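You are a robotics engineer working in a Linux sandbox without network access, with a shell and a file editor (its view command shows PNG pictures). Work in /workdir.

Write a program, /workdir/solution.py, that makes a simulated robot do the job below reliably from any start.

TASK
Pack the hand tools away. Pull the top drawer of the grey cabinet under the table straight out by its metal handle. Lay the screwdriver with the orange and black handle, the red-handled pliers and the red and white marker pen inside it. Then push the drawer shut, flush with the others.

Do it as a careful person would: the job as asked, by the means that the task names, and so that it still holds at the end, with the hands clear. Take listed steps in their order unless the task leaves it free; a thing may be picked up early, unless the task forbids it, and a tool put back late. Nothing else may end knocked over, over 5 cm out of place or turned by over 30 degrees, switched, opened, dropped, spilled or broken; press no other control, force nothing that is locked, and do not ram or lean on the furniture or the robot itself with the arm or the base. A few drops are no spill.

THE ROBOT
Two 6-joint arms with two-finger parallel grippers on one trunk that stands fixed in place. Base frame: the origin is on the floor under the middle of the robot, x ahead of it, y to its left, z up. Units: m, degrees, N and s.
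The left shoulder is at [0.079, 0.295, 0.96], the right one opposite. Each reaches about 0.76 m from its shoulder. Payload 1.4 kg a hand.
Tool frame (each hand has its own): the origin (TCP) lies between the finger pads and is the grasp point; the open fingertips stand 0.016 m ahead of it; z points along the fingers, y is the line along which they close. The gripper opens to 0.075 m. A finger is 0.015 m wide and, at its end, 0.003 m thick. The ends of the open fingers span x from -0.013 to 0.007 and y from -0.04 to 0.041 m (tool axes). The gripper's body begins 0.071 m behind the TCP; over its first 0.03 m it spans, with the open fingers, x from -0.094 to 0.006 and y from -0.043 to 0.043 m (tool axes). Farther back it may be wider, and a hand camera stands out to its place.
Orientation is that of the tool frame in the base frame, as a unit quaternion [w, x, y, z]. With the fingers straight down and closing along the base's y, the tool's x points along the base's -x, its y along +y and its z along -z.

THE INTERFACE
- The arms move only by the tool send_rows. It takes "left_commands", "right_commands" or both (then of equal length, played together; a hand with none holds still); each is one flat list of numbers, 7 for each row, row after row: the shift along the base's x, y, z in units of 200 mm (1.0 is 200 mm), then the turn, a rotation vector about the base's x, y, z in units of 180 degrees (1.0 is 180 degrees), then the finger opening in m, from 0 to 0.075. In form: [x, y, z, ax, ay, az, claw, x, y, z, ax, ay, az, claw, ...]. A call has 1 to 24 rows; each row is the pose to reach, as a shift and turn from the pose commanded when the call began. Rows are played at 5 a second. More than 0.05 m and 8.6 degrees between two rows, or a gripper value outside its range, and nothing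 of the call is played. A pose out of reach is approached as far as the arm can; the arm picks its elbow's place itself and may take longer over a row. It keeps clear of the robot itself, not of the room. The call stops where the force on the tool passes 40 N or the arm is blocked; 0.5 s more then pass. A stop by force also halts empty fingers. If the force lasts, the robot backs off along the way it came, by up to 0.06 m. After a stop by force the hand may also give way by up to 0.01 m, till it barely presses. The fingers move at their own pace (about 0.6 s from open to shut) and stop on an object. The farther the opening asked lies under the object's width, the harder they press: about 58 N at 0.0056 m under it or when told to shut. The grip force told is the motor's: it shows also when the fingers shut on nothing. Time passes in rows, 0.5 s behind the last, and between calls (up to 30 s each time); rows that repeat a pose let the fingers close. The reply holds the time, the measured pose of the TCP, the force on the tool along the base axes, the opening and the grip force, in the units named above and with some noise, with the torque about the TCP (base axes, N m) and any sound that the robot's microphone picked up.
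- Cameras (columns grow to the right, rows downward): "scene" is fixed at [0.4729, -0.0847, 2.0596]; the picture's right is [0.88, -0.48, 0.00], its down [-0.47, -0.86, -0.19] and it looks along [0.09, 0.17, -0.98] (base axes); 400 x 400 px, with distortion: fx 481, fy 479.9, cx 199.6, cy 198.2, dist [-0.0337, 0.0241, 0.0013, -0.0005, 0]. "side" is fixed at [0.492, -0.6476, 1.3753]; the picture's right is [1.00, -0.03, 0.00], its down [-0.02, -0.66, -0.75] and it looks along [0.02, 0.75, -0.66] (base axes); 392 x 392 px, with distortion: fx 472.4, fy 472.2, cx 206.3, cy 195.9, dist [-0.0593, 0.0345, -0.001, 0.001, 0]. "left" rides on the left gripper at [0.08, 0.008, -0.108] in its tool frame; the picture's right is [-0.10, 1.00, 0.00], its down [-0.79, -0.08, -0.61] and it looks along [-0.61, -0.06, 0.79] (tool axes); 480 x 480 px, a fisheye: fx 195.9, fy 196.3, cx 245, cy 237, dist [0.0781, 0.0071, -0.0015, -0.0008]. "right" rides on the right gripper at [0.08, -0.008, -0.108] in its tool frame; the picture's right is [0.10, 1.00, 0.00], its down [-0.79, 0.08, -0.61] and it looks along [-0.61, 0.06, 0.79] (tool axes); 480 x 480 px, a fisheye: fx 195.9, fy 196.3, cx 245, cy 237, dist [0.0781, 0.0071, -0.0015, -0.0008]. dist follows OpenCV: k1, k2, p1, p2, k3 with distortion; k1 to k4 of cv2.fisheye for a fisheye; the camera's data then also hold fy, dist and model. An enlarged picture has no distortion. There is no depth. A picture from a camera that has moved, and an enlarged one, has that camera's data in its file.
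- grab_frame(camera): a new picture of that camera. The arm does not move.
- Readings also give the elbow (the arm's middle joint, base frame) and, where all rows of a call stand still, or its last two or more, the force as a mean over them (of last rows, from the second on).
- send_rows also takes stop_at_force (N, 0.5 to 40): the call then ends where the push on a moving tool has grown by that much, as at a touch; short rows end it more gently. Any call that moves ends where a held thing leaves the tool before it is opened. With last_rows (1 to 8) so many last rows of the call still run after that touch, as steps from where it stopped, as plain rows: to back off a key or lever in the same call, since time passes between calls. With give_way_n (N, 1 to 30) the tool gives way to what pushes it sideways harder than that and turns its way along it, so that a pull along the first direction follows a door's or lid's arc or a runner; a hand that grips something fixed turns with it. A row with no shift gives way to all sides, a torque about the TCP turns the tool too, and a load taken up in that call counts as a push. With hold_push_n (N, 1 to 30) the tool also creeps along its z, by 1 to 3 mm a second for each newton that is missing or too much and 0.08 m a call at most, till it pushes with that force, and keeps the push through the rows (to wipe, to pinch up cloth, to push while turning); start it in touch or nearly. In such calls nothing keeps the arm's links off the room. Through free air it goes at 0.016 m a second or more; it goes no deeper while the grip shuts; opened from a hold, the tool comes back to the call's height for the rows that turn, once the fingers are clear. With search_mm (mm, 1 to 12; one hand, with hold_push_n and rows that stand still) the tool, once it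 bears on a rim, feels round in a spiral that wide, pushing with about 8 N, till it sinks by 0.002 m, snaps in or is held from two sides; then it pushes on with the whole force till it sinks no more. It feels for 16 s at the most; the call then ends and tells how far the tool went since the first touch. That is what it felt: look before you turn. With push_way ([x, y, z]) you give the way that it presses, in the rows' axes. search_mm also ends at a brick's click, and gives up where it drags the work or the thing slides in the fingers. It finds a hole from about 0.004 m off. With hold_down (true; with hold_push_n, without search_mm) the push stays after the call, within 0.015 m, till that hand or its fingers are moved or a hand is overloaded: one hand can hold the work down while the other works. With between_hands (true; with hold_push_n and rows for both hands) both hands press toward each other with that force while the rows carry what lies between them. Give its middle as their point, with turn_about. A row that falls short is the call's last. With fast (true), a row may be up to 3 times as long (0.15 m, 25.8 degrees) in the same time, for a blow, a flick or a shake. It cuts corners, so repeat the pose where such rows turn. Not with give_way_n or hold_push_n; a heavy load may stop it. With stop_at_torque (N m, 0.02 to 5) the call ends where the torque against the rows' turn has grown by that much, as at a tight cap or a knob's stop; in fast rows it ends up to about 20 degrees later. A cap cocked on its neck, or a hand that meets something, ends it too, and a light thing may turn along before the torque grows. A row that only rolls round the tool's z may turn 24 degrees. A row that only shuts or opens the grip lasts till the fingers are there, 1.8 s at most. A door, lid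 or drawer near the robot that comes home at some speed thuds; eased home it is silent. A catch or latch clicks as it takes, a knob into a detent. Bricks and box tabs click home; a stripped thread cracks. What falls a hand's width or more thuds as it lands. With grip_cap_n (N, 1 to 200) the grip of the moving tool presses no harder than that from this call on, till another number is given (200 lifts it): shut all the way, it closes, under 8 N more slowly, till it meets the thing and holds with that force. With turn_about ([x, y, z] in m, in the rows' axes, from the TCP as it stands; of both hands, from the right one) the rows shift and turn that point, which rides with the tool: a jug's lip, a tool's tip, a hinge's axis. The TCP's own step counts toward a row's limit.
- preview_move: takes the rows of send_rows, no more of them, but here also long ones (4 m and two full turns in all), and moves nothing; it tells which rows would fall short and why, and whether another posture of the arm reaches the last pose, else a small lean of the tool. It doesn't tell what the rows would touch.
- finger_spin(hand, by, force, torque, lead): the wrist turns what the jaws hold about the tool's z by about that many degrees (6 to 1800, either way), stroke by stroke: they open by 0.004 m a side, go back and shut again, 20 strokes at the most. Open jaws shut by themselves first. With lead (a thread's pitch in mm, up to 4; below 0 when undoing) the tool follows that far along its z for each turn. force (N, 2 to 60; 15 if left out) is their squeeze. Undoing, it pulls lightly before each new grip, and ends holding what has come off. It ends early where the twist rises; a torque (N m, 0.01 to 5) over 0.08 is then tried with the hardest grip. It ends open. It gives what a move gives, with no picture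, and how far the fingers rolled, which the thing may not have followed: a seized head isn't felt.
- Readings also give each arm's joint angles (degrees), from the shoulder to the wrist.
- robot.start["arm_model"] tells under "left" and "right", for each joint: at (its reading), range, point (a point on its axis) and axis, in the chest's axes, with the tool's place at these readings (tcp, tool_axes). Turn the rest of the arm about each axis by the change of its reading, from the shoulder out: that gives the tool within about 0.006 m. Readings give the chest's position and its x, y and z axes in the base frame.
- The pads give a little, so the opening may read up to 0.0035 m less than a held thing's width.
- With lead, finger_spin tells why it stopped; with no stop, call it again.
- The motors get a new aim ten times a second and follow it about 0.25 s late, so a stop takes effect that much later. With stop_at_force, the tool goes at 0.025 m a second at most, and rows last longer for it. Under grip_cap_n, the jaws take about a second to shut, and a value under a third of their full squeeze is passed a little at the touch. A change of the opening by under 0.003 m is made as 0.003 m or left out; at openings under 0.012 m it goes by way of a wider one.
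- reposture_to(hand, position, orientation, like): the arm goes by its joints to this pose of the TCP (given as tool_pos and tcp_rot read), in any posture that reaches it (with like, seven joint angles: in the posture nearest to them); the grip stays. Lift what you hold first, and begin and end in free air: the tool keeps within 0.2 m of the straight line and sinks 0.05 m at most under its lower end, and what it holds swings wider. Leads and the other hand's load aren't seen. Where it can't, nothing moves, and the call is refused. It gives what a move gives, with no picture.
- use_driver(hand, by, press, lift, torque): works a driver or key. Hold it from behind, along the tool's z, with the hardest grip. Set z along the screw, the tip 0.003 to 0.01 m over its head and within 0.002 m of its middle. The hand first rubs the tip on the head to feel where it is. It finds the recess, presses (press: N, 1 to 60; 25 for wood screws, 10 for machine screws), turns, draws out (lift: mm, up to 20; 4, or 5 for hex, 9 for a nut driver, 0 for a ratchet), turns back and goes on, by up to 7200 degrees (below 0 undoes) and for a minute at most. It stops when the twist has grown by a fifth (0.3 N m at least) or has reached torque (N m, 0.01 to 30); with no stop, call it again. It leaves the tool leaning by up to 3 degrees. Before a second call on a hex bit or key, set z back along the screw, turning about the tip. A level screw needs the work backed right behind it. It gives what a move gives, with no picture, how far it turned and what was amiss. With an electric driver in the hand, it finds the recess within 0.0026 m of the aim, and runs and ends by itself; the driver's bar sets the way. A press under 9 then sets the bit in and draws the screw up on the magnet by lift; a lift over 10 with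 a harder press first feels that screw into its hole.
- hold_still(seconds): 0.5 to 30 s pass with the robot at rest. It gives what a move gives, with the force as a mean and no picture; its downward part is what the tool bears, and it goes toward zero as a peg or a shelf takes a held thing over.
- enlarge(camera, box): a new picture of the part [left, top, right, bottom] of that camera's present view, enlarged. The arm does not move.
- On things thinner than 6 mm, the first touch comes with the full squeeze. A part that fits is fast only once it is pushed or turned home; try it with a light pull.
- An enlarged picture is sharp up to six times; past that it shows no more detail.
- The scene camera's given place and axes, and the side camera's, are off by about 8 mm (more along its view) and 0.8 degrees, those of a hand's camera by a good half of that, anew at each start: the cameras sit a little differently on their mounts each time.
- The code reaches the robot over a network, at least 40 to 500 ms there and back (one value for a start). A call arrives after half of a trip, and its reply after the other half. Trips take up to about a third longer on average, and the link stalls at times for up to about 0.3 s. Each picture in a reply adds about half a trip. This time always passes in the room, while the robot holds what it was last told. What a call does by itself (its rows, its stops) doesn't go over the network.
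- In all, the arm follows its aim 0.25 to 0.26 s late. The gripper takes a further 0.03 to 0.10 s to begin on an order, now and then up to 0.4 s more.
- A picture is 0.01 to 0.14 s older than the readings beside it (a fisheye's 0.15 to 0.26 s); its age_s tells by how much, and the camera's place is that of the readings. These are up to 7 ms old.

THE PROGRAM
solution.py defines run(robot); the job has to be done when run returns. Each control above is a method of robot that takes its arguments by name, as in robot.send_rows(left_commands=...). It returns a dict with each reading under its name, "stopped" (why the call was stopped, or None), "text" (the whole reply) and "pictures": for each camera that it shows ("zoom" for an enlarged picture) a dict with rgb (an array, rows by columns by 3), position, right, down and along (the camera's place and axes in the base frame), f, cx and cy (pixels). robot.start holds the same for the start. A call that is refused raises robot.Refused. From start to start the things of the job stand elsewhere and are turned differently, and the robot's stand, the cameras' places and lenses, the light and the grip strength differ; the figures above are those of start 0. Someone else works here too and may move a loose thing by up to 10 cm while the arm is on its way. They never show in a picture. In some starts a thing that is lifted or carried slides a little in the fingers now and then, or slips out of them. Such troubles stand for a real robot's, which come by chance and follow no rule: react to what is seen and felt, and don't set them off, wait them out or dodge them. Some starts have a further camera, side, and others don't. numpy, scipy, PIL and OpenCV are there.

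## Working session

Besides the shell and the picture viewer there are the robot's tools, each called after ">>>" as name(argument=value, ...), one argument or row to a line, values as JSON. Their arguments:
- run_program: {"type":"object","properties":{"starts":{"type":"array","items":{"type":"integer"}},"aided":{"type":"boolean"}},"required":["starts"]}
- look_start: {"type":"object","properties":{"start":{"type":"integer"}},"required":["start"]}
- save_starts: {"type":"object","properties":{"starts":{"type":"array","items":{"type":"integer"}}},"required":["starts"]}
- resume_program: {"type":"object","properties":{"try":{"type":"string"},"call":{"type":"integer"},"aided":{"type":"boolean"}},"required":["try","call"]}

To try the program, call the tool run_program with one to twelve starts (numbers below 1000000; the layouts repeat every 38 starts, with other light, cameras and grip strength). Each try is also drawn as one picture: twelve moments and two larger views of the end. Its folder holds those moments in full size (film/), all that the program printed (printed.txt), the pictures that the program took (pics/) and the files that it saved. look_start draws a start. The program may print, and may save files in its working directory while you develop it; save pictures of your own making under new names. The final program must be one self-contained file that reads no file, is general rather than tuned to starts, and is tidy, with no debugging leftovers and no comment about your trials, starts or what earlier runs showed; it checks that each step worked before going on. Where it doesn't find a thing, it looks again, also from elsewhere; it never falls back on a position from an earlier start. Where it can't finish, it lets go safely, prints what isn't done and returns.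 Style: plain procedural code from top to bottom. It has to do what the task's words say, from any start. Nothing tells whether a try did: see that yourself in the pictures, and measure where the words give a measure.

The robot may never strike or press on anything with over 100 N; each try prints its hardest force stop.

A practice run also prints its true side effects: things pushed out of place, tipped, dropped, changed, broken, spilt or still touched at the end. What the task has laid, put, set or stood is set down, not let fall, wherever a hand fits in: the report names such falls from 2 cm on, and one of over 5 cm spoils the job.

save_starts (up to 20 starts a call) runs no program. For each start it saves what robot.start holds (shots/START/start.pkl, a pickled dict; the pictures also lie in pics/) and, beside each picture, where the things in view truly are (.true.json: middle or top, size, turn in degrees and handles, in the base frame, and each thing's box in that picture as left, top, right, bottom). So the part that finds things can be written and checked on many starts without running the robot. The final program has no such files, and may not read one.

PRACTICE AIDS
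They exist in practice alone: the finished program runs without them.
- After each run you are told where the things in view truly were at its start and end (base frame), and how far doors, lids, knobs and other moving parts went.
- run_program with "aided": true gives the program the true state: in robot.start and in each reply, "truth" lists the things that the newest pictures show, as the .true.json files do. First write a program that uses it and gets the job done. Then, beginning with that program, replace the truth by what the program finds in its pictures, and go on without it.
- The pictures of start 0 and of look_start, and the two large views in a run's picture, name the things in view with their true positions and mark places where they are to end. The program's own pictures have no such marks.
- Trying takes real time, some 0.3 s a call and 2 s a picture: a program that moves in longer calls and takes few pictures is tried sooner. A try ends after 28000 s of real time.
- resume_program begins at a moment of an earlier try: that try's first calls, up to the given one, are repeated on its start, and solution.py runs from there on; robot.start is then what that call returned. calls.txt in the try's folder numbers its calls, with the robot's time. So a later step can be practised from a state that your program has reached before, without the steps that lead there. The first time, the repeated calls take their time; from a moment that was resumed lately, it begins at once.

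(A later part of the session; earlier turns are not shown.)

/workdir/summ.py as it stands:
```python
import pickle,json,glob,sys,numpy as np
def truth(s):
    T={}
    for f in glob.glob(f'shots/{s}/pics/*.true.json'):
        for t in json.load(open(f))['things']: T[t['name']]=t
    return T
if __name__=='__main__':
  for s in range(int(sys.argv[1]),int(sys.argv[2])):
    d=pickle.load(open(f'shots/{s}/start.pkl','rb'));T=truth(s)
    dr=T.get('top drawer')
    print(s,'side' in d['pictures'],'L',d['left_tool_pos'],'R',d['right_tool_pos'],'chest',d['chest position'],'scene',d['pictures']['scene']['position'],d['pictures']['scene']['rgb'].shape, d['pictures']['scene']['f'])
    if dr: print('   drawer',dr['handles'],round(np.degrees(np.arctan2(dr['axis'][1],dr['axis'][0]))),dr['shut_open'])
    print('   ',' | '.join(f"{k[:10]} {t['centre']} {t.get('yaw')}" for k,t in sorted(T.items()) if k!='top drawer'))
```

```bash
cd /workdir && cat src/c_arm.py src/e_move.py
```

```text
# ---------------------------------------------------------------- the arms' geometry

def joints_for(hand, poses):
    """Joint angles that come nearest to the poses of a hand, and whether they reach them."""
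    x, y, z = np.moveaxis(poses[..., :3, :3], -1, 0)
    wrist = poses[..., :3, 3] - poses[..., :3, :3] @ WRIST_TO_TCP - ARM_BASE * [1, SIDE[hand], 1]
    swing = np.arctan2(wrist[..., 1], wrist[..., 0])
    cos, sin = np.cos(swing), np.sin(swing)
    dip = np.pi - np.arctan2(z[..., 0] * cos + z[..., 1] * sin, -z[..., 2])
    out = np.hypot(wrist[..., 0], wrist[..., 1]) - SHOULDER_OUT - WRIST * np.sin(dip)
    up = wrist[..., 2] - WRIST * np.cos(dip)
    chord, lower = np.clip(np.hypot(out, up), 0.05, LONGEST_CHORD), np.hypot(FOREARM, ELBOW_OFFSET)
    shoulder = np.arctan2(out, up) - np.arccos((UPPER_ARM ** 2 + chord ** 2 - lower ** 2) / (2 * UPPER_ARM * chord))
    elbow = np.arccos((chord ** 2 - UPPER_ARM ** 2 - lower ** 2) / (2 * UPPER_ARM * lower))
    elbow = elbow + np.arctan2(ELBOW_OFFSET, FOREARM)
    normal = np.stack([-np.cos(dip) * cos, -np.cos(dip) * sin, np.sin(dip)], -1)
    yaw = np.arcsin(np.clip(z[..., 1] * cos - z[..., 0] * sin, -1, 1))
    roll = np.arctan2((y * normal).sum(-1), -(x * normal).sum(-1))
    joints = np.degrees(np.stack([swing, shoulder, elbow, dip - shoulder - elbow, yaw, roll], -1))
    allowed = np.clip(joints, LOWEST, HIGHEST)
    return allowed, (allowed == joints).all(-1) & (chord == np.hypot(out, up))


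def arm_at(hand, joints):
    """The hand's poses at these joint angles, and the middles of balls along the arm."""
    swing, shoulder, elbow, pitch, yaw, roll = np.moveaxis(np.radians(joints), -1, 0)[..., None]
    out = np.cos(swing) * [1, 0, 0] + np.sin(swing) * [0, 1, 0]
    sideways = np.cross(UP, out)

    def way(dip):
        return out * np.sin(dip) + UP * np.cos(dip)

    bend = ARM_BASE * [1, SIDE[hand], 1] + SHOULDER_OUT * out + UPPER_ARM * way(shoulder)
    knuckle = bend + ELBOW_OFFSET * way(shoulder + elbow - np.pi / 2)
    cuff = knuckle + FOREARM * way(shoulder + elbow)
    ahead, normal = way(shoulder + elbow + pitch), way(shoulder + elbow + pitch - np.pi / 2)
    wrist, beside = cuff + WRIST * ahead, sideways * np.cos(yaw) - ahead * np.sin(yaw)
    poses = np.tile(np.eye(4), out.shape[:-1] + (1, 1))
    poses[..., :3, 0] = beside * np.sin(roll) - normal * np.cos(roll)
    poses[..., :3, 1] = beside * np.cos(roll) + normal * np.sin(roll)
    poses[..., :3, 2] = ahead * np.cos(yaw) + sideways * np.sin(yaw)
    poses[..., :3, 3] = wrist + poses[..., :3, :3] @ WRIST_TO_TCP
    forearm = [start + share * (cuff - start) for start in (bend, knuckle) for share in (0, 0.35, 0.6, 0.8)]
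    return poses, np.stack(forearm + [cuff, wrist + 0.062 * normal], -2)


def pose_at(hand, joints):
    return arm_at(hand, joints)[0]


def finger_balls(opening, side):
    return (FINGER_BALLS + [0, opening / 2, 0, 0]) * [1, side, 1, 1]


def tool_balls(name):
    """A tool's shape as balls in its own frame, whose origin lies on the surface under it."""
    balls = []
    for x0, y0, x1, y1, half, _ in STROKES[name]:
        inset = min(half, (x1 - x0) / 2)
        for x, y in np.linspace((x0 + inset, y0), (x1 - inset, y1), 1 + int((x1 - x0) / 0.03)):
            balls.append((x, y, HALF_HEIGHT[name], half))
    return np.array(balls)


def load_balls(name):
    """The room that a held tool may take up, since it never sits quite where it was meant to."""
    balls = tool_balls(name)
    ends = [balls[side * balls[:, 0] == (side * balls[:, 0]).max()] + [side * 0.02, 0, 0, 0] for side in (-1, 1)]
    return np.vstack([balls, *ends])


def furniture_boxes(pulled):
    """The table, the cabinet and its drawer as boxes (low corner, high corner) in the cabinet's frame."""
    front, wall = pulled - HANDLE_OUT, DRAWER_HALF + 0.01
    return np.array([[(-2, -2, TABLE_Z - 0.03), (TABLE_LIP, 2, TABLE_Z)],
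                     [(-2, -wall, 0), (front, wall, DRAWER_FLOOR_Z)],
                     [(-2, -2, FRONT_TOP_Z), (-HANDLE_OUT, 2, TABLE_Z - 0.03)],
                     [(-2, DRAWER_HALF, 0), (front, wall, DRAWER_WALL_Z)],
                     [(-2, -wall, 0), (front, -DRAWER_HALF, DRAWER_WALL_Z)],
                     [(front - FRONT_THICK, -FRONT_HALF, 0), (front, FRONT_HALF, FRONT_TOP_Z)],
                     [(-2, -wall, 0), (front - FRONT_THICK - DRAWER_DEEP, wall, DRAWER_WALL_Z)]])


def box_distance(points, boxes):
    """Distance of points to the nearest box; below zero inside one."""
    nearest, coordinates = np.inf, np.moveaxis(points, -1, 0).reshape(3, -1)
    for low, high in boxes[..., None]:
        outside = np.maximum(low - coordinates, coordinates - high)
        nearest = np.minimum(nearest, np.sqrt((np.maximum(outside, 0) ** 2).sum(0)) + np.minimum(outside.max(0), 0))
    return nearest.reshape(points.shape[:-1])


def body_balls(hand, joints, opening, load=()):
    """Middles and radii of the balls of an arm, its hand and the hand's load."""
    poses, arm = arm_at(hand, joints)
    own = np.vstack([finger_balls(opening, 1), finger_balls(opening, -1), BODY_BALLS, *load])
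    return np.concatenate([moved(poses, own[:, :3]), arm], -2), np.r_[own[:, 3], np.full(arm.shape[-2], 0.034)]


def in_cabinet(job, points):
    """Points of the base frame, expressed in the cabinet's frame."""
    return (points - job.cabinet[:3, 3]) @ job.cabinet[:3, :3]


def clearance(job, middles, radii):
    """Free room between each ball and the furniture or the robot's trunk."""
    furniture = box_distance(in_cabinet(job, middles), furniture_boxes(job.pulled))
    return np.minimum(furniture, box_distance(middles, ROBOT_BOXES)) - radii


def crowding(room, wished):
    """A cost that grows as the room around the balls falls short of the wished room."""
    return (np.maximum(1 - room / wished, 0) ** 2).sum(-1)


# ---------------------------------------------------------------- moving

def read_pose(job, hand):
    pose = pose_of(*job.reading[f"{hand}_tool_pos"])
    pose[:3, :3] = Rotation.from_quat(np.roll(job.reading[f"{hand}_tcp_rot"], -1)).as_matrix()
    return pose


def tcp_of(job, hand):
    return np.array(job.reading[f"{hand}_tool_pos"])


def gap_of(job, hand):
    return job.reading[f"{hand}_finger_gap"]


def support(job, hand):
    """The upward force on a hand."""
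    return job.reading[f"{hand}_force"][2]


def holding(job, hand):
    return job.opening[hand] == 0 and gap_of(job, hand) > 0.004


def shifted(pose, shift):
    return pose_of(*shift) @ pose


def turn_between(start, end):
    """Rotation vector, in degrees about the base's axes, from one pose to another."""
    return Rotation.from_matrix(end[..., :3, :3] @ np.swapaxes(start[..., :3, :3], -1, -2)).as_rotvec(degrees=True)


def evened(hand, path, step):
    """A path of joint angles, spaced anew so that the hand goes at most a step or 6 degrees at a time."""
    poses = pose_at(hand, path)
    lengths = np.maximum(np.linalg.norm(np.diff(poses[:, :3, 3], axis=0), axis=1) / step,
                         np.linalg.norm(turn_between(poses[:-1], poses[1:]), axis=1) / 6)
    gone = np.r_[0, np.cumsum(lengths + 1e-9)]
    marks = np.linspace(0, gone[-1], int(gone[-1]) + 2)
    return np.stack([np.interp(marks, gone, joint) for joint in path.T], -1)


def play(job, hand, path, step, rest=0, **options):
    """Takes a hand along a path of joint angles and lets it rest for some rows. False if it was stopped."""
    poses = pose_at(hand, np.vstack([evened(hand, path, step)[1:]] + [path[-1]] * rest))
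    for part in np.split(poses, range(24, len(poses), 24)):
        rows = np.c_[(part - job.aim[hand])[:, :3, 3] / 0.2, turn_between(job.aim[hand], part) / 180,
                     np.full(len(part), job.opening[hand])]
        job.reading = job.robot.send_rows(**{f"{hand}_commands": rows.ravel().tolist()}, **options)
        if job.reading["stopped"] or "out of reach" in job.reading["text"]:
            job.aim[hand] = read_pose(job, hand)
            return False
        job.aim[hand] = part[-1]
    return True


def straight_path(hand, start, end):
    """Joint angles along a straight line, the hand turning the way round that its wrist allows."""
    shares, turn, paths = np.linspace(0, 1, 40)[:, None], turn_between(start, end), []
    angle = np.linalg.norm(turn)
    for way_round in [turn, turn * (1 - 360 / angle)] if angle > 60 else [turn]:
        poses = start + shares[..., None] * (end - start)
        poses[:, :3, :3] = Rotation.from_rotvec(shares * way_round, degrees=True).as_matrix() @ start[:3, :3]
        paths.append(joints_for(hand, poses)[0])
    return min(paths, key=lambda path: abs(np.diff(path, axis=0)).max())


def reach(job, hand, pose, step=SLOW, **options):
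    return play(job, hand, straight_path(hand, job.aim[hand], pose), step, **options)


def nudge(job, hand, shift, **options):
    return reach(job, hand, shifted(job.aim[hand], shift), **options)


def set_fingers(job, hand, opening, **options):
    job.opening[hand] = min(opening, 0.075)
    return reach(job, hand, job.aim[hand], rest=5, **options)


def release(job, hand, opening):
    """Opens a hand where it rests. It first stops pressing, since it would skid as its fingers move."""
    reach(job, hand, read_pose(job, hand))
    set_fingers(job, hand, opening)


def settle(job, hand, pose):
    """Goes gently to a pose, and aims past it while friction keeps the hand off it. False if it meets something."""
    free = reach(job, hand, pose, stop_at_force=20)
    for _ in range(3):
        miss = pose[:3, 3] - tcp_of(job, hand)
        if free and np.linalg.norm(miss) > 0.003:
            free = nudge(job, hand, np.clip(miss, -0.005, 0.005))
    return free


def cleared(job, hand, path, load):
    """Bends a path of joint angles away from whatever it passes closely, leaving its ends in place."""
    path = evened(hand, path, 0.012)
    index = np.arange(len(path))[:, None]
    freedom = np.minimum(1, np.minimum(index, index[::-1]) / 5)
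    probes = np.vstack([np.zeros(6), 0.2 * np.eye(6)])
    for _ in range(60):
        costs = crowding(clearance(job, *body_balls(hand, path[:, None] + probes, job.opening[hand], load)), 0.03)
        slope = np.clip((costs[:, 1:] - costs[:, :1]) / 0.2, -1, 1)
        path = np.clip(path - 0.5 * freedom * ndimage.gaussian_filter1d(slope * freedom, 2, axis=0), LOWEST, HIGHEST)
        path = joints_for(hand, pose_at(hand, path))[0]
    room = clearance(job, *body_balls(hand, path, job.opening[hand], load)).min(1)
    if room.min() < min(0, room[0], room[-1]) - 0.005:
        raise RuntimeError(f"the {hand} arm has no clear way")
    return path


def follow(job, hand, path, step, load=()):
    """Goes along a cleared path, and on again if stopped on the way. Ends early if the load is lost."""
    for _ in range(3):
        path = cleared(job, hand, path, load)
        if play(job, hand, path, step) or (load and not holding(job, hand)):
            return
        now = joints_for(hand, job.aim[hand])[0]
        ahead = min(abs(path - now).max(1).argmin() + 4, len(path) - 1)
        path = np.vstack([np.linspace(now, path[ahead], 20), path[ahead:]])
    raise RuntimeError(f"the {hand} arm is blocked")


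def travel(job, hand, *poses):
    """Swings an empty hand through the poses by its joints."""
    corners = joints_for(hand, np.array([job.aim[hand], *poses]))[0]
    follow(job, hand, np.vstack([np.linspace(start, end, 60) for start, end in zip(corners, corners[1:])]), BRISK)


def carry(job, hand, load, *poses):
    """Takes a hand through the poses along straight lines, as long as it holds its load."""
    if holding(job, hand):
        legs = [straight_path(hand, start, end) for start, end in zip([job.aim[hand], *poses], poses)]
        follow(job, hand, np.vstack(legs), STEADY, [load])


def park(job, hand):
    """Takes a hand to its own side, out of the other's way and out of the cameras' view."""
    pose = pose_at(hand, PARKED[hand])
    if not np.allclose(job.aim[hand], pose, atol=0.005):
        travel(job, hand, shifted(job.aim[hand], UP * np.clip(0.9 - job.aim[hand][2, 3], 0, 0.1)), pose)


def feel_down(job, hand, goal, way):
    """Lowers a hand along a way through the goal until it bears on something.

    The force readings are much friction, so a touch is told mainly by the hand's no longer sinking.
    Gives the height over the goal at which it came to rest.
    """
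    drift = (job.aim[hand][:3, 3] - tcp_of(job, hand)) * [0.7, 0.7, 0]
    reach(job, hand, shifted(goal, drift - 0.025 * way))
    stalls = 0
    for _ in range(16):
        if "forearm" in job.reading["text"]:    # it has met the table's edge
            goal, stalls = shifted(goal, 0.015 * job.cabinet[:3, 0]), 0
            nudge(job, hand, 0.015 * job.cabinet[:3, 0])
        miss = goal[:3, 3] - tcp_of(job, hand)
        steering = np.clip(0.6 * (miss - way * miss[2] / way[2]), -0.004, 0.004)
        before = tcp_of(job, hand)[2]
        nudge(job, hand, -0.005 * UP if stalls else 0.005 * way / -way[2] + steering)
        stalls = stalls + 1 if before - tcp_of(job, hand)[2] < 0.002 else 0
        if stalls >= (2 if before - goal[2, 3] < 0.012 else 4) or (stalls and support(job, hand) > 9):
            break
    return tcp_of(job, hand)[2] - goal[2, 3]


def bear_lightly(job, hand):
    """Makes a hand that is in touch press firmly enough to stay down, yet leave its fingers free to slide."""
    for _ in range(5):
        if not 4.5 < support(job, hand) < 8.5:
            nudge(job, hand, 0.003 * np.sign(support(job, hand) - 6) * UP)
```

```bash
cd /workdir && cat src/f_job.py
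```

```text
# ---------------------------------------------------------------- looking

def look(job, camera):
    """A new picture. That of a hand's camera is corrected for its mount and tells which pixels the hand hides."""
    if camera not in SIDE:
        return job.robot.grab_frame(camera=camera)["pictures"][camera]
    job.reading = job.robot.hold_still(seconds=0.5)
    pic = dict(job.robot.grab_frame(camera=camera)["pictures"][camera])
    pose, gap = read_pose(job, camera), gap_of(job, camera)
    job.mount[camera] = max(job.mount[camera], find_mount(pic, pose, gap), key=lambda mount: mount[1])
    pic["position"] = pic["position"] + pose[:3, :3] @ job.mount[camera][0]
    shown = np.ones(pic["rgb"].shape[:2], np.uint8)
    for side in (-1, 1):
        finger = (np.vstack([FINGER_OUTLINE, FINGER_ROOT]) + [0, gap / 2, 0]) * [1, side, 1]
        pixels = np.int32(project(pic, moved(pose, finger)))
        cv2.fillConvexPoly(shown, cv2.convexHull(pixels), 0)
        shown[pixels[-1, 1] - 20:] = 0
    pic["shown"] = cv2.erode(shown, np.ones((9, 9), np.uint8))
    return pic


def views_of_table(job):
    """Pictures of the table: first from the fixed cameras, then from the left hand swung over it."""
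    for hand in SIDE:
        park(job, hand)
    for camera in ("scene", "side"):
        if camera in job.robot.start["pictures"]:
            yield look(job, camera)
    job.opening["left"] = 0.075
    for swing, shoulder in ((35, 5), (-20, 5), (-35, 35), (5, 35), (45, 35)):
        travel(job, "left", pose_at("left", (swing, shoulder, 90 - shoulder, 84, 0, 0)))
        yield look(job, "left")


def note_clutter(job, pic, tool):
    """Notes what else lies on the table, as points of another colour than the wood. Wide things count as taller."""
    view = level_view(pic, tool.place[:2, 3], 0.6, TABLE_Z + 0.008, 0.004)
    points = np.dstack([view.xy, np.full(view.seen.shape, TABLE_Z + 0.012)])
    on_table = (view.seen > 0) & (in_cabinet(job, points)[..., 0] < -0.03)
    hue = view.colour[..., :2]
    odd = on_table & (np.linalg.norm(hue - np.median(hue[on_table], axis=0), axis=-1) > 0.16)
    balls = splayed(tool.name, tool_balls(tool.name), tool.splay)
    for middle, radius in zip(moved(tool.place, balls[:, :3]), balls[:, 3]):
        odd &= np.linalg.norm(points - middle, axis=-1) > radius + 0.018
    low, tall = [points[ndimage.binary_opening(odd, np.ones((size, size)))] for size in (2, 7)]
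    job.table_things = np.vstack([low, tall + 0.02 * UP])


def mind_clutter(job):
    """Sets what the hands keep clear of: the things on the table and the tools already packed."""
    outlines = {name: np.insert(tool_pattern(name, WOOD, 0.004, 0)[0], 2, z, axis=1) for name, z in HALF_HEIGHT.items()}
    laid = [moved(job.cabinet @ place, outlines[name]) for name, place in job.packed.items()]
    job.clutter = cKDTree(np.vstack([job.table_things, *laid]))


def seek_on_table(job, name):
    for pic in views_of_table(job):
        tool = find_tool(pic, name, job.cabinet @ pose_of(-0.25, -0.2, TABLE_Z), 0.55)
        if tool.score > SURE_MATCH[name] and in_cabinet(job, tool.place[:3, 3])[0] < TABLE_LIP + 0.015:
            note_clutter(job, pic, tool)
            return tool
    return None


def seek_in_drawer(job, name):
    """Looks for a tool in the open drawer with the right hand's camera, if need be from two places."""
    park(job, "left")
    job.opening["right"] = 0.075
    for out, z, yaw in ((0.08, 0.78, 180), (0.1, 0.7, 215)):
        travel(job, "right", job.cabinet @ pose_of(out, 0, z, yaw, 0, 10) @ FINGERS_DOWN)
        tool = find_tool(look(job, "right"), name, job.cabinet @ pose_of(0.06, 0, DRAWER_FLOOR_Z), 0.18)
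        if tool.score > SURE_MATCH[name]:
            return tool
    return None


# ---------------------------------------------------------------- the drawer

def handle_pose(job, pulled):
    """The right hand's pose on the bar: slanted under the table while the drawer is in, upright when out."""
    lean, pitch = np.interp(pulled, (0, 0.1, 0.3), (52, 32, 10)), np.interp(pulled, (0, 0.3), (0, -18))
    outs, *others = np.transpose(sorted(job.track))
    across, z = [np.interp(pulled, outs, values) for values in others]
    return job.cabinet @ pose_of(pulled, across, z, 90, lean, pitch) @ FINGERS_DOWN


def hand_out(job):
    """How far out from the shut handle the right hand is."""
    return in_cabinet(job, tcp_of(job, "right"))[0]


def sight_cabinet(job, leeway):
    """Corrects the cabinet's frame by what the right hand's camera sees. False if that is no cabinet."""
    cabinet, share = find_cabinet(look(job, "right"), tcp_of(job, "right"), job.cabinet, leeway)
    if share > 0.5:
        job.cabinet, job.track = shifted(cabinet, -cabinet[2, 3] * UP), [(0, 0, HANDLE_Z + cabinet[2, 3])]
    return share > 0.5


def sight_drawer(job, plan):
    """Corrects the cabinet's frame and the goal by where the laying hand's camera sees the drawer."""
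    shift = find_drawer(look(job, plan.hand), tcp_of(job, plan.hand), job.cabinet, job.pulled)
    job.cabinet, plan.goal = shifted(np.array([job.cabinet, plan.goal]), shift * job.cabinet[:3, 1])
    job.track = [(out, across - shift, z) for out, across, z in job.track]


def locate_cabinet(job):
    """Finds the table's edge from above, and then the cabinet under it with the right hand's camera."""
    for pic in views_of_table(job):
        length, heading, distance = find_table_edge(pic)
        for along in (0.0, 0.2, -0.15) if length > 0.15 else ():
            edge = pose_of(distance / np.cos(np.radians(heading)), 0, 0, heading + 180)
            job.cabinet = edge @ pose_of(-TABLE_LIP, along, 0)
            travel(job, "right", job.cabinet @ pose_of(0.17, 0.0, 0.63, 90, 30, -15) @ FINGERS_DOWN)
            if sight_cabinet(job, 0.08):
                return
    raise RuntimeError("the cabinet was not found")


def slide_along(job, poses):
    return play(job, "right", joints_for("right", np.array([job.aim["right"], *poses]))[0], SLOW)


def on_bar(job):
    return 0.007 < gap_of(job, "right") < 0.018


def pull_out(job):
    """Draws the bar outward in stages, noting its track: the aim gives way to where the runners lead the hand."""
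    for goal in np.linspace(job.pulled, DRAWER_TRAVEL + 0.005, 5)[1:]:
        aim, tcp = in_cabinet(job, [job.aim["right"][:3, 3], tcp_of(job, "right")])
        job.track.append(tuple(tcp + np.clip(aim - tcp, -0.005, 0.005)))
        slide_along(job, handle_pose(job, np.linspace(aim[0], goal, 10)))
        job.pulled = hand_out(job)
        if not on_bar(job):
            break


def open_drawer(job):
    """Grips the top drawer's bar and pulls it straight out, taking hold anew if the bar is missed or lost."""
    for attempt in range(7):
        job.opening["right"], expected = 0.045, handle_pose(job, job.pulled)
        travel(job, "right", expected @ pose_of(0, 0, -0.055 - 0.005 * attempt))
        if job.pulled < 0.01 and not sight_cabinet(job, 0.015):
            continue
        if np.linalg.norm(handle_pose(job, job.pulled) - expected) > 0.015:    # look again from the new place
            continue
        if settle(job, "right", handle_pose(job, job.pulled)):
            set_fingers(job, "right", 0.0, grip_cap_n=15)
        if on_bar(job):
            pull_out(job)
        opened = on_bar(job) and job.pulled > 0.25
        set_fingers(job, "right", 0.04, grip_cap_n=200)
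        reach(job, "right", job.aim["right"] @ pose_of(0, 0, -0.045))
        if opened:
            return
    raise RuntimeError("the drawer could not be pulled out")


def push_home(job):
    """Pushes on in small steps. True once the catch clicks, or the hand stalls where the other fronts are."""
    stalls, clicked = 0, job.reading.get("heard") == "click"
    for _ in range(20):
        before = hand_out(job)
        nudge(job, "right", -0.005 * job.cabinet[:3, 0], step=0.003)
        stalls = stalls + 1 if before - hand_out(job) < 0.002 else 0
        clicked |= job.reading.get("heard") == "click"
        if stalls >= (2 if clicked else 4):
            break
    return clicked or hand_out(job) < -0.023


def shut_drawer(job):
    """Pushes the drawer's front in with shut fingers, over its bar."""
    park(job, "left")
    job.opening["right"] = 0.0
    outs = np.linspace(DRAWER_TRAVEL - 0.015, -0.01, 40)
    aside = job.cabinet[:3, 1]
    poses = shifted(handle_pose(job, outs), (*0.07 * aside[:2], np.interp(outs, (0.1, 0.25), (0.02, 0.03))))
    poses = poses @ pose_of(0, 0, 0, lean=np.interp(outs, (0, 0.15), (-10, 0)))    # keeps the wrist off the table
    travel(job, "right", shifted(poses[0], 0.08 * aside + 0.04 * UP))
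    settle(job, "right", poses[0])
    slide_along(job, poses)
    shut = push_home(job)
    job.pulled = 0.0 if shut else hand_out(job) + 0.03
    nudge(job, "right", 0.08 * job.cabinet[:3, 0] + 0.03 * UP)
    return shut


# ---------------------------------------------------------------- the tools

def way_down(pose):
    """The steepest way down that keeps a thing between the fingers."""
    way = pose[:3, 1] * pose[2, 1] - UP
    return way / np.linalg.norm(way)


def approach(job, tool, relay):
    """Brings a hand over a tool, correcting the tool's place by its camera. Gives the plan once that holds."""
    plan = None
    for height in (HIGH_LOOK, LOW_LOOK) * 3:
        mind_clutter(job)
        plan = plan_transfer(job, tool, relay, plan)
        if plan is None:
            raise RuntimeError(f"no hand can reach the {tool.name}")
        park(job, "left" if plan.hand == "right" else "right")
        job.opening[plan.hand] = 0.075
        travel(job, plan.hand, shifted(tool.place @ plan.hold, -height * way_down(tool.place @ plan.hold)))
        seen = find_tool(look(job, plan.hand), tool.name, tool.place, 0.15, tracking=True)
        if seen.score < FAIR_MATCH:
            break
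        shift = (seen.place - tool.place)[:3, 3]
        along, across, _ = shift @ tool.place[:3, :3]
        steady = abs(along) < 0.04 and abs(across) < 0.015 and abs(turn_between(tool.place, seen.place)[2]) < 8
        if height == LOW_LOOK and steady:
            tool.place = seen.place @ pose_of(-along, 0, 0)    # a low, slanting view tells little about distance
            return plan
        if np.linalg.norm(shift) < 0.035:    # the cameras disagree this much about the tool's neighbours, too
            job.table_things += shift
        tool.place, tool.splay = seen.place, seen.splay
    job.setbacks[tool.name].append(plan.traits)
    return None


def still_there(job, hand, tool, height):
    """Whether a tool still lies where it did, as seen by a hand that has met the table at a height over its goal."""
    pic = look(job, hand)
    pic["position"] -= height * UP
    seen = find_tool(pic, tool.name, tool.place, 0.12, tracking=True)
    sight = tool.place[:3, 3] - pic["position"]
    stray = np.cross((seen.place - tool.place)[:3, 3], sight / np.linalg.norm(sight))
    return seen.score < FAIR_MATCH or np.linalg.norm(stray) < 0.024


def pick_up(job, tool, plan):
    """Closes the fingers on a tool, their tips kept on the table. If they miss it, they open and rise again."""
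    hand, pose = plan.hand, tool.place @ plan.hold
    way, rise, spare = way_down(pose), pose[2, 1], (plan.opening - plan.width) / 2
    set_fingers(job, hand, plan.opening)
    height = feel_down(job, hand, pose @ pose_of(0, spare * np.clip(rise, -0.45, 0.45), 0), way)
    if height < 0.025 and still_there(job, hand, tool, height):
        for opening in np.linspace(plan.opening, plan.width + 0.004, 4)[1:]:
            bear_lightly(job, hand)
            job.opening[hand] = opening
            nudge(job, hand, way * spare * abs(rise) / 3)
        bear_lightly(job, hand)
        for force in GRIP_STAGES:
            set_fingers(job, hand, 0.0, grip_cap_n=force)
        if abs(gap_of(job, hand) - plan.width) < 0.01:
            return True
    release(job, hand, plan.opening)
    reach(job, hand, shifted(pose, -LOW_LOOK * way))
    return False


def way_up(job, pose, load):
    """The hand's poses from a grip up to carrying height; a tool under the robot's plate is first drawn out."""
    ahead = max(0, ROBOT_BOXES[0, 1, 0] + 0.015 - (moved(pose, load[:, :3])[:, 0] - load[:, 3]).min())
    sag = -0.1 * in_cabinet(job, pose[:3, 3])[0]    # an arm that reaches far hangs lower than it reads
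    return [shifted(pose, (ahead, 0, height)) for height in (0.01, CARRY_HEIGHT + sag)]


def way_to_goal(job, plan, load):
    """The hand's poses from carrying height down to just over the goal; for the drawer, round the table's edge."""
    if plan.goal[2, 3] > FRONT_TOP_Z:
        return [shifted(plan.goal @ plan.laying, height * UP) for height in (CARRY_HEIGHT, CARRY_HEIGHT, 0.05)]
    pose = np.linalg.inv(job.cabinet) @ plan.goal @ plan.laying
    balls = np.vstack([BODY_BALLS, load])
    out = max(0, TABLE_LIP + 0.03 - (moved(pose, balls[:, :3])[:, 0] - balls[:, 3]).min())
    high = TABLE_Z + CARRY_HEIGHT - DRAWER_FLOOR_Z
    shifts = [(-0.05 - pose[0, 3], 0, high), (out, 0, high), (out, 0, 0.13), (0, 0, 0.04)]
    return [job.cabinet @ shifted(pose, shift) for shift in shifts]


def set_down(job, hand, pose):
    """Lowers the held tool until it bears, lets go and draws the fingers off. False if it was lost before."""
    feel_down(job, hand, pose, -UP)
    held = holding(job, hand)
    release(job, hand, gap_of(job, hand) + LET_GO)
    nudge(job, hand, -0.05 * way_down(pose))
    return held


def lay_down(job, tool, plan):
    """Carries the held tool to its goal, over table and drawer only. False if it slipped out on the way."""
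    hand, load = plan.hand, load_balls(tool.name)
    load[:, :3] = moved(np.linalg.inv(plan.hold), load[:, :3])
    carry(job, hand, load, *way_up(job, tool.place @ plan.laying, load))
    carry(job, hand, load, *way_to_goal(job, plan, load)[:-1])
    if holding(job, hand) and plan.goal[2, 3] < FRONT_TOP_Z:
        sight_drawer(job, plan)
    way = way_to_goal(job, plan, load)
    carry(job, hand, load, *way[-2:])
    laid = holding(job, hand) and set_down(job, hand, plan.goal @ plan.laying)
    if job.aim[hand][2, 3] < TABLE_Z:
        travel(job, hand, *[pose for pose in way[:0:-1] if pose[2, 3] > job.aim[hand][2, 3]])
    return laid


def pack_tool(job, name):
    """Brings one tool from the table into the drawer, starting afresh whenever it has moved or slipped."""
    relay, left_at = True, None
    for _ in range(8):
        tool = seek_on_table(job, name)
        if tool is None:
            break
        plan, left_at = approach(job, tool, relay), None
        if plan is None:
            continue
        job.setbacks[name].append(plan.traits)    # stands unless this grip works
        if pick_up(job, tool, plan) and lay_down(job, tool, plan):
            job.setbacks[name].clear()
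            if plan.goal[2, 3] > FRONT_TOP_Z:
                relay = False
                continue
            left_at = plan.goal
            if seek_in_drawer(job, name):
                break
    if left_at is None:
        fallen = None if tool else seek_in_drawer(job, name)
        if fallen is None:
            raise RuntimeError(f"the {name} could not be {'picked up' if tool else 'found'}")
        left_at = fallen.place
    job.packed[name] = np.linalg.inv(job.cabinet) @ left_at


def let_go(job):
    """Sets down whatever the hands hold, right under them, and takes them out of the way."""
    for hand in SIDE:
        try:
            if holding(job, hand):
                out, _, z = in_cabinet(job, job.aim[hand][:3, 3])
                surface_z = TABLE_Z if out < TABLE_LIP and z > TABLE_Z - 0.03 else DRAWER_FLOOR_Z
                set_down(job, hand, shifted(job.aim[hand], (surface_z + FINGERTIP - z) * UP))
            park(job, hand)
        except (RuntimeError, job.robot.Refused) as trouble:
            print(f"The {hand} hand could not be taken away: {trouble}.")


def run(robot):
    job = SimpleNamespace(robot=robot, reading=robot.start, cabinet=pose_of(0, 0, 0, 180),
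                          pulled=0.0, packed={}, setbacks={name: [] for name in STROKES},
                          opening=dict.fromkeys(SIDE, 0.075), mount=dict.fromkeys(SIDE, (np.zeros(3), 0.42)))
    job.aim = {hand: read_pose(job, hand) for hand in SIDE}
    try:
        locate_cabinet(job)
        open_drawer(job)
        for name in list(STROKES) * 2:
            try:
                if name not in job.packed:
                    pack_tool(job, name)
            except RuntimeError as trouble:
                print(f"Trouble: {trouble}.")
                let_go(job)
        shut_drawer(job)
    except (RuntimeError, robot.Refused) as trouble:
        print(f"Stopped: {trouble}.")
    let_go(job)
    undone = [f"packing the {name}" for name in STROKES if name not in job.packed]
    undone += ["shutting the drawer"] if job.pulled > 0 else []
    print(f"Not done: {', '.join(undone)}." if undone else "The three tools are in the drawer, and it is shut.")
```

```bash
cd /workdir && cat src/b_see.py src/b_see2.py && cat t37.py
```

```text
# ---------------------------------------------------------------- seeing

def project(pic, points):
    """Pixels (column, row) of points in the base frame; far off the picture if out of view."""
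    rays = np.asarray(points, float) - pic["position"]
    x, y, z = rays @ pic["right"], rays @ pic["down"], rays @ pic["along"]
    k = pic.get("dist", np.zeros(5))
    radius = np.hypot(x, y) + 1e-12
    angle = np.arctan2(radius, z)
    if pic.get("model") == "fisheye":
        seen = angle < 1.08
        scale = angle * np.polyval([k[3], k[2], k[1], k[0], 1], angle ** 2) / radius
        a, b = x * scale, y * scale
    else:
        seen = angle < 1.0
        x, y = x / np.maximum(z, 1e-3), y / np.maximum(z, 1e-3)
        r2 = x * x + y * y
        scale = np.polyval([k[4], k[1], k[0], 1], r2)
        a = x * scale + 2 * k[2] * x * y + k[3] * (r2 + 2 * x * x)
        b = y * scale + 2 * k[3] * x * y + k[2] * (r2 + 2 * y * y)
    pixels = np.stack([pic["f"] * a + pic["cx"], pic.get("fy", pic["f"]) * b + pic["cy"]], -1)
    return np.where(seen[..., None], pixels, -1e4)


def sample(image, pixels):
    """Values of an image at a two-dimensional array of pixels; zero outside it."""
    return cv2.remap(image, np.float32(pixels), None, cv2.INTER_LINEAR)


def tints(rgb):
    """Redness, yellowness and brightness, on scales that a change of light only shifts."""
    red, green, blue = np.moveaxis(np.log(np.float32(rgb) + 10), -1, 0)
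    return np.stack([red - green, green - blue, green], -1)


def level_view(pic, middle, half, z, cell):
    """The picture's tints, redrawn on a square of the level plane at height z."""
    steps = np.arange(-half, half, cell)
    x, y = np.meshgrid(middle[0] + steps, middle[1] + steps)
    pixels = project(pic, np.stack([x, y, np.full_like(x, z)], -1))
    rgb = cv2.GaussianBlur(np.float32(pic["rgb"]), (0, 0), 0.5)
    shown = np.float32(pic.get("shown", np.ones(rgb.shape[:2])))
    return SimpleNamespace(colour=tints(sample(rgb, pixels)), seen=np.float32(sample(shown, pixels) > 0.99),
                           corner=np.asarray(middle[:2]) - half, cell=cell, xy=np.stack([x, y], -1))


def climb(score, start, spread, count=300, rounds=6):
    """Maximises a vectorised score near start by ever narrower random sampling."""
    rng = np.random.default_rng(0)
    best, mean, cov = start, start, np.diag(np.square(spread))
    for _ in range(rounds):
        trials = np.vstack([best, rng.multivariate_normal(mean, cov, count)])
        scores = score(trials)
        elite = trials[np.argsort(-scores)[:20 + count // 75]]
        best, mean, cov = elite[0], elite.mean(0), 1.3 * np.cov(elite.T)
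    return best, scores.max()


def placed(points, places):
    """Points in a tool's own plane, moved to each of the places (x, y, yaw)."""
    places = np.atleast_2d(places)
    turn = np.exp(1j * np.radians(places[:, 2:3]))
    moved = (points[..., 0] + 1j * points[..., 1]) * turn + places[:, :1] + 1j * places[:, 1:2]
    return np.stack([moved.real, moved.imag], -1)


def splayed(name, points, splay):
    """Points of a hinged tool after each of its handles has swung out by a slope."""
    arm = np.sign(points[:, 1:2]) * np.maximum(HINGE_X.get(name, -1) - points[:, :1], 0)
    return points + np.clip(splay, 0, 0.3) * arm * np.eye(points.shape[1])[1]


def tool_pattern(name, ground, cell, rim, eye=UP):
    """Points on a tool and on a rim of ground around it, with the tints that an eye in the tool's frame sees there."""
    x, y = np.meshgrid(*[np.arange(-(half // cell), half // cell + 1) * cell for half in (0.15, 0.06)])
    slant = (complex(*eye[:2]) - x - 1j * y) / (eye[2] - HALF_HEIGHT[name])
    rgb = np.zeros(x.shape + (3,))
    for grow, height, stroke in product((rim, 0.0), np.linspace(-1, 1, 17) * HALF_HEIGHT[name], STROKES[name]):
        x0, y0, x1, y1, half, colour = stroke
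        run, bulge = complex(x1 - x0, y1 - y0), 1 - (height / min(half, HALF_HEIGHT[name])) ** 2
        if bulge > 0:
            local = (x - x0 + 1j * (y - y0) + height * slant - run / 2) * abs(run) / run
            inside = (abs(local.real) < abs(run) / 2 + grow) & (abs(local.imag) < half * np.sqrt(bulge) + grow)
            rgb[inside] = ground if grow else colour
    drawn = rgb[..., 0] > 0
    return np.stack([x[drawn], y[drawn]], -1), tints(rgb[drawn])


def matcher(view, expected):
    """A function that correlates the view with the expected tints, for each of many sets of points."""
    colour, expected = (view.colour - expected.mean(0)) * TINT_WEIGHTS, (expected - expected.mean(0)) * TINT_WEIGHTS
    planes = [plane * view.seen for plane in (1, (colour ** 2).sum(-1), *cv2.split(colour))]
    power = (expected ** 2).sum(1)

    def likeness(points):
        pixels = np.float32((points - view.corner) / view.cell)
        seen, squares, *found = [sample(plane, pixels) for plane in planes]
        count = seen.sum(1) + 1e-3
        mean, wanted = np.sum(found, -1) / count, expected.T @ seen.T / count
        both = sum(plane @ tint for plane, tint in zip(found, expected.T)) / count - (mean * wanted).sum(0)
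        own = squares.sum(1) / count - (mean ** 2).sum(0) + 0.04 * power.mean()
        ideal = seen @ power / count - (wanted ** 2).sum(0) + 1e-5
        share = seen.mean(1) * np.minimum(1, ideal / power.mean())
        return both / np.sqrt(own * ideal) * np.minimum(1, 0.3 + 0.85 * share)

    return likeness


def find_tool(pic, name, near, within, tracking=False):
    """The best match for a tool that lies on the level of the frame near, within a distance of it.

    With tracking, near is where the tool was last seen: it has hardly turned, and has more likely stayed than not.
    A match is x, y, yaw, scale in length, scale in width and splay.
    """
    middle, surface_z, heading = near[:2, 3], near[2, 3], np.degrees(np.arctan2(near[1, 0], near[0, 0]))
    view = level_view(pic, middle, within + 0.12, surface_z + HALF_HEIGHT[name], 0.002)
    ground = WOOD if surface_z > FRONT_TOP_Z else DRAWER_GREY
    redness = cv2.GaussianBlur(view.colour[..., 0], (0, 0), 1.2)
    redness = (ndimage.white_tophat(redness, 21) * view.seen)[::2, ::2].ravel()
    seeds = view.xy[::2, ::2].reshape(-1, 2)[np.argsort(-redness)[:1500]]

    def pattern(x, y, yaw, cell, rim):
        eye = moved(np.linalg.inv(pose_of(x, y, surface_z, yaw)), [pic["position"]])[0]
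        return tool_pattern(name, ground, cell, rim, eye)

    def doubt(middles):
        distance = np.linalg.norm(middles - middle, axis=-1)
        return (distance > within) + 0.12 * tracking * np.minimum(distance / 0.06, 1) ** 2

    def refined(start):
        points, expected = pattern(*start[:3], 0.002, 0.01)
        front = points[:, 0] > 0.014
        parts = [front | ~front] + ([] if tracking else [front, ~front])    # each half on its own tells the way round
        matchers = [matcher(view, expected[part]) for part in parts]

        def fit(trials):
            shapes = placed(splayed(name, points, trials[:, 5:, None]) * trials[:, None, 3:5], trials)
            matches = [likeness(shapes[:, part]) for likeness, part in zip(matchers, parts)]
            return np.mean(matches, axis=0) - ((trials[:, 3:5] - 1) ** 2).sum(1)

        best, score = climb(fit, start, [0.004, 0.004, 3, 0.04, 0.04, 0.03], count=120)
        return best, score - doubt(best[:2])

    starts, scores, results = [], [], []
    for yaw in heading + (np.arange(-30, 31, 6) if tracking else np.arange(0, 360, 6)):
        points, expected = pattern(*middle, yaw, 0.0066, 0.012)
        likeness = matcher(view, expected)
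        for splay in (0, 0.12, 0.24) if name in HINGE_X else (0,):
            outline = placed(splayed(name, np.vstack([ANCHOR[name], points]), splay), [0, 0, yaw])[0]
            middles = seeds - outline[0]
            starts.append(np.c_[middles, np.tile([yaw, 1, 1, splay], (len(seeds), 1))])
            scores.append(likeness(middles[:, None] + outline[1:]) - doubt(middles))
    starts, scores = np.vstack(starts), np.hstack(scores)
    for _ in range(4):
        start = starts[scores.argmax()]
        results.append(refined(start))
        alike = np.cos(np.radians(starts[:, 2] - start[2])) > 0.8
        scores[alike & (np.linalg.norm(starts[:, :2] - start[:2], axis=1) < 0.025)] = -1
    (x, y, yaw, _, _, splay), score = max(results, key=lambda result: result[1])
    return SimpleNamespace(name=name, place=pose_of(x, y, surface_z, yaw), splay=np.clip(splay, 0, 0.3), score=score)


def find_table_edge(pic):
    """The table's edge that faces the robot: its direction from the base, and its distance."""
    view = level_view(pic, (0.45, 0.1), 0.6, TABLE_Z, 0.003)
    wood = np.float32(view.colour[..., 0] + view.colour[..., 1] > 0.12) * view.seen
    light = view.colour[..., 2] - 2 * view.colour[..., 0]
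    away, along = np.meshgrid(np.arange(0.22, 0.6, 0.003), np.arange(-0.6, 0.6, 0.006))
    best = (0.0, None, None)
    for heading in np.arange(-80, 80, 0.5):
        pixels = (placed(np.stack([away, along], -1), [0, 0, heading]) - view.corner) / view.cell
        level, wooden = sample(light, pixels), sample(wood, pixels)
        steps = np.clip(level[:, 2:] - level[:, :-2], -0.2, 0.2) * wooden[:, 2:] * wooden[:, :-2]
        length = steps.sum(0) * 0.006 / 0.2
        if length.max() > best[0]:
            best = (length.max(), heading, away[0, length.argmax() + 1])
    return best


def moved(pose, points):
    """Points given in a frame, or in each of many frames, expressed outside it."""
    return np.asarray(points) @ np.swapaxes(pose[..., :3, :3], -1, -2) + pose[..., None, :3, 3]


def pose_of(x, y, z, yaw=0.0, lean=0.0, pitch=0.0):
    """Frames as 4 x 4 matrices, turned about z by yaw, about x by lean and about y against pitch."""
    x, y, z, yaw, lean, pitch = np.broadcast_arrays(x, y, z, yaw, lean, pitch)
    turns = Rotation.from_euler("ZXY", np.stack([yaw, lean, -pitch], -1).reshape(-1, 3), degrees=True)
    poses = np.zeros(x.shape + (4, 4))
    poses[..., :3, :3] = turns.as_matrix().reshape(x.shape + (3, 3))
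    poses[..., 3] = np.stack([x, y, z, np.ones(x.shape)], -1)
    return poses


def displaced(points, pivot, trials):
    """Points as a hand's readings would have them, for trials of a turn about the pivot and a shift."""
    turns = Rotation.from_rotvec(trials[:, :3], degrees=True).as_matrix()
    return (points + trials[:, None, 3:] - pivot) @ np.swapaxes(turns, 1, 2) + pivot


def find_cabinet(pic, tcp, guess, leeway):
    """Fits the seams round the drawer fronts. Gives the cabinet's frame and the share of seams seen.

    The hand's true tilt differs from its reading, so the fit may also turn the view about the TCP.
    """
    cell, seam_z = 0.0015, FRONT_TOP_Z - DRAWER_PITCH * np.arange(5)
    level = [(-HANDLE_OUT, y, z) for y in np.linspace(-0.92, 0.92, 14) * FRONT_HALF for z in seam_z]
    upright = [(-HANDLE_OUT, y, z) for y in (-FRONT_HALF, FRONT_HALF) for z in np.arange(0.25, 0.68, 0.008)]
    weights = np.where(np.array(level + upright)[:, 2] <= FRONT_TOP_Z, 1, -1)    # none lie over the top front
    eye, pivot = moved(np.linalg.inv(guess), [pic["position"], tcp])
    y, z = np.meshgrid(np.arange(-0.45, 0.45, cell), np.arange(-0.15, 0.75, cell))
    pixels = project(pic, moved(guess, np.stack([np.full_like(y, -HANDLE_OUT), y, z], -1)))
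    flat = np.log(sample(cv2.GaussianBlur(np.float32(pic["rgb"]).mean(2), (0, 0), 0.7), pixels) + 12)
    seams = [ndimage.black_tophat(ndimage.median_filter(flat, along), across)
             for along, across in (((1, 31), (11, 1)), ((31, 1), (1, 9)))]
    spread = np.array([4, 4, 4, 0.02, leeway, 0.015])

    def darkness(maps, trials):
        found = []
        for points, dark in zip((level, upright), maps):
            rays = displaced(points, pivot, trials) - eye
            hits = eye[1:] + rays[..., 1:] * (-HANDLE_OUT - eye[0]) / rays[..., :1]
            found.append(sample(dark, (hits - [y.min(), z.min()]) / cell))
        return np.hstack(found)

    def score(trials):
        return darkness(blurred, trials) @ weights - 0.1 * ((trials / spread) ** 2).sum(1)

    fits = np.random.default_rng(0).normal(size=(81, 6)) * spread
    for blur, scale in ((5, 1), (2.5, 0.4), (1.2, 0.15)):
        blurred = [cv2.GaussianBlur(np.clip(dark - 0.02, 0, 0.08), (0, 0), blur) * (2 + blur) for dark in seams]
        results = [climb(score, fit, scale * np.array([3, 3, 3, 0.012, 0.015, 0.01]), 200, 8) for fit in fits]
        fits = [fit for fit, _ in sorted(results, key=lambda result: -result[1])[:len(fits) // 3]]
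    seen = darkness(seams, fits[0][None])[0] > 0.04
    return guess @ pose_of(*fits[0][3:]), seen[weights > 0].mean()


def find_drawer(pic, tcp, cabinet, pulled):
    """Fits the rim round the open drawer's dark inside. Gives how far across it lies from its supposed place."""
    front = pulled - HANDLE_OUT - FRONT_THICK
    rim = np.array([[(x, side * DRAWER_HALF, DRAWER_WALL_Z), (0, side, 0)]
                    for x in np.linspace(-0.02, front, 30) for side in (-1, 1)]
                   + [[(front, y, FRONT_TOP_Z), (1, 0, 0)] for y in np.linspace(-0.09, 0.09, 15)])
    pivot = moved(np.linalg.inv(cabinet), [tcp])[0]
    light = np.log(cv2.GaussianBlur(np.float32(pic["rgb"][..., 1]), (0, 0), 1.2) + 15)
    shown, spread = np.float32(pic["shown"]), np.array([4, 4, 4, 0.02, 0.02, 0.012])

    def contrast(trials):
        inner, outer = [project(pic, moved(cabinet, displaced(rim[:, 0] + gap * rim[:, 1], pivot, trials)))
                        for gap in (0.002 - width, 0.002 + width)]
        steps = np.clip(sample(light, outer) - sample(light, inner), -0.3, 0.7)
        return (steps * sample(shown, inner) * sample(shown, outer)).sum(1) - 0.3 * ((trials / spread) ** 2).sum(1)

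    fit = np.zeros(6)
    for width, scale in ((0.02, 1), (0.008, 0.5), (0.004, 0.2)):
        fit, score = climb(contrast, fit, scale * spread, 400, 8)
    return fit[4] if score > 0.15 * len(rim) else 0.0


def find_mount(pic, pose, gap):
    """How far a hand's camera sits from its given place, in the tool frame, told by the dark fingers' outline.

    Also gives the contrast along that outline, which says how far to trust it.
    """
    edge = ndimage.zoom(FINGER_OUTLINE, (6, 1), order=1, mode="nearest") + [0, gap / 2, 0]
    edges = moved(pose, [edge, edge[::-1] * [1, -1, 1]])
    runs = np.diff(project(pic, edges), axis=1).reshape(-1, 2)
    lengths = np.linalg.norm(runs, axis=1)
    inward = 1.5 * runs[:, ::-1] * [1, -1] / lengths[:, None]
    middles = (edges[:, 1:] + edges[:, :-1]).reshape(-1, 3) / 2
    light = np.log(cv2.GaussianBlur(np.float32(pic["rgb"][..., 0]), (0, 0), 1.0) + 10)

    def contrast(trials):
        pixels = project(pic, middles - (trials @ pose[:3, :3].T)[:, None])
        steps = np.clip(sample(light, pixels - inward) - sample(light, pixels + inward), -0.5, 0.7)
        return np.average(steps, axis=1, weights=lengths)

    return climb(contrast, np.zeros(3), [0.004, 0.003, 0.005], count=600)
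import sol_dev as S
from sol_dev import *
from summ import truth
H=truth(3)['top drawer']['handles'][0]
job=SimpleNamespace(cabinet=pose_of(H[0],H[1],0,-135),pulled=.29,setbacks={k:[] for k in STROKES},clutter=cKDTree(np.zeros((1,3))))
t=SimpleNamespace(name='pliers',splay=0.03,place=pose_of(.754,.474,.76,-49)@pose_of(.016,.027,0))
for S.LONGEST_CHORD in (.509,.514):
  for nearer in (0,.015,.03):
    print(S.LONGEST_CHORD,nearer,[(*g.traits[1:].tolist(),round(float(g.cost),1)) for g in possible_grips(job,t,shifted(t.place,-nearer*t.place[:3,3]*[1,1,0]))][:7])
```

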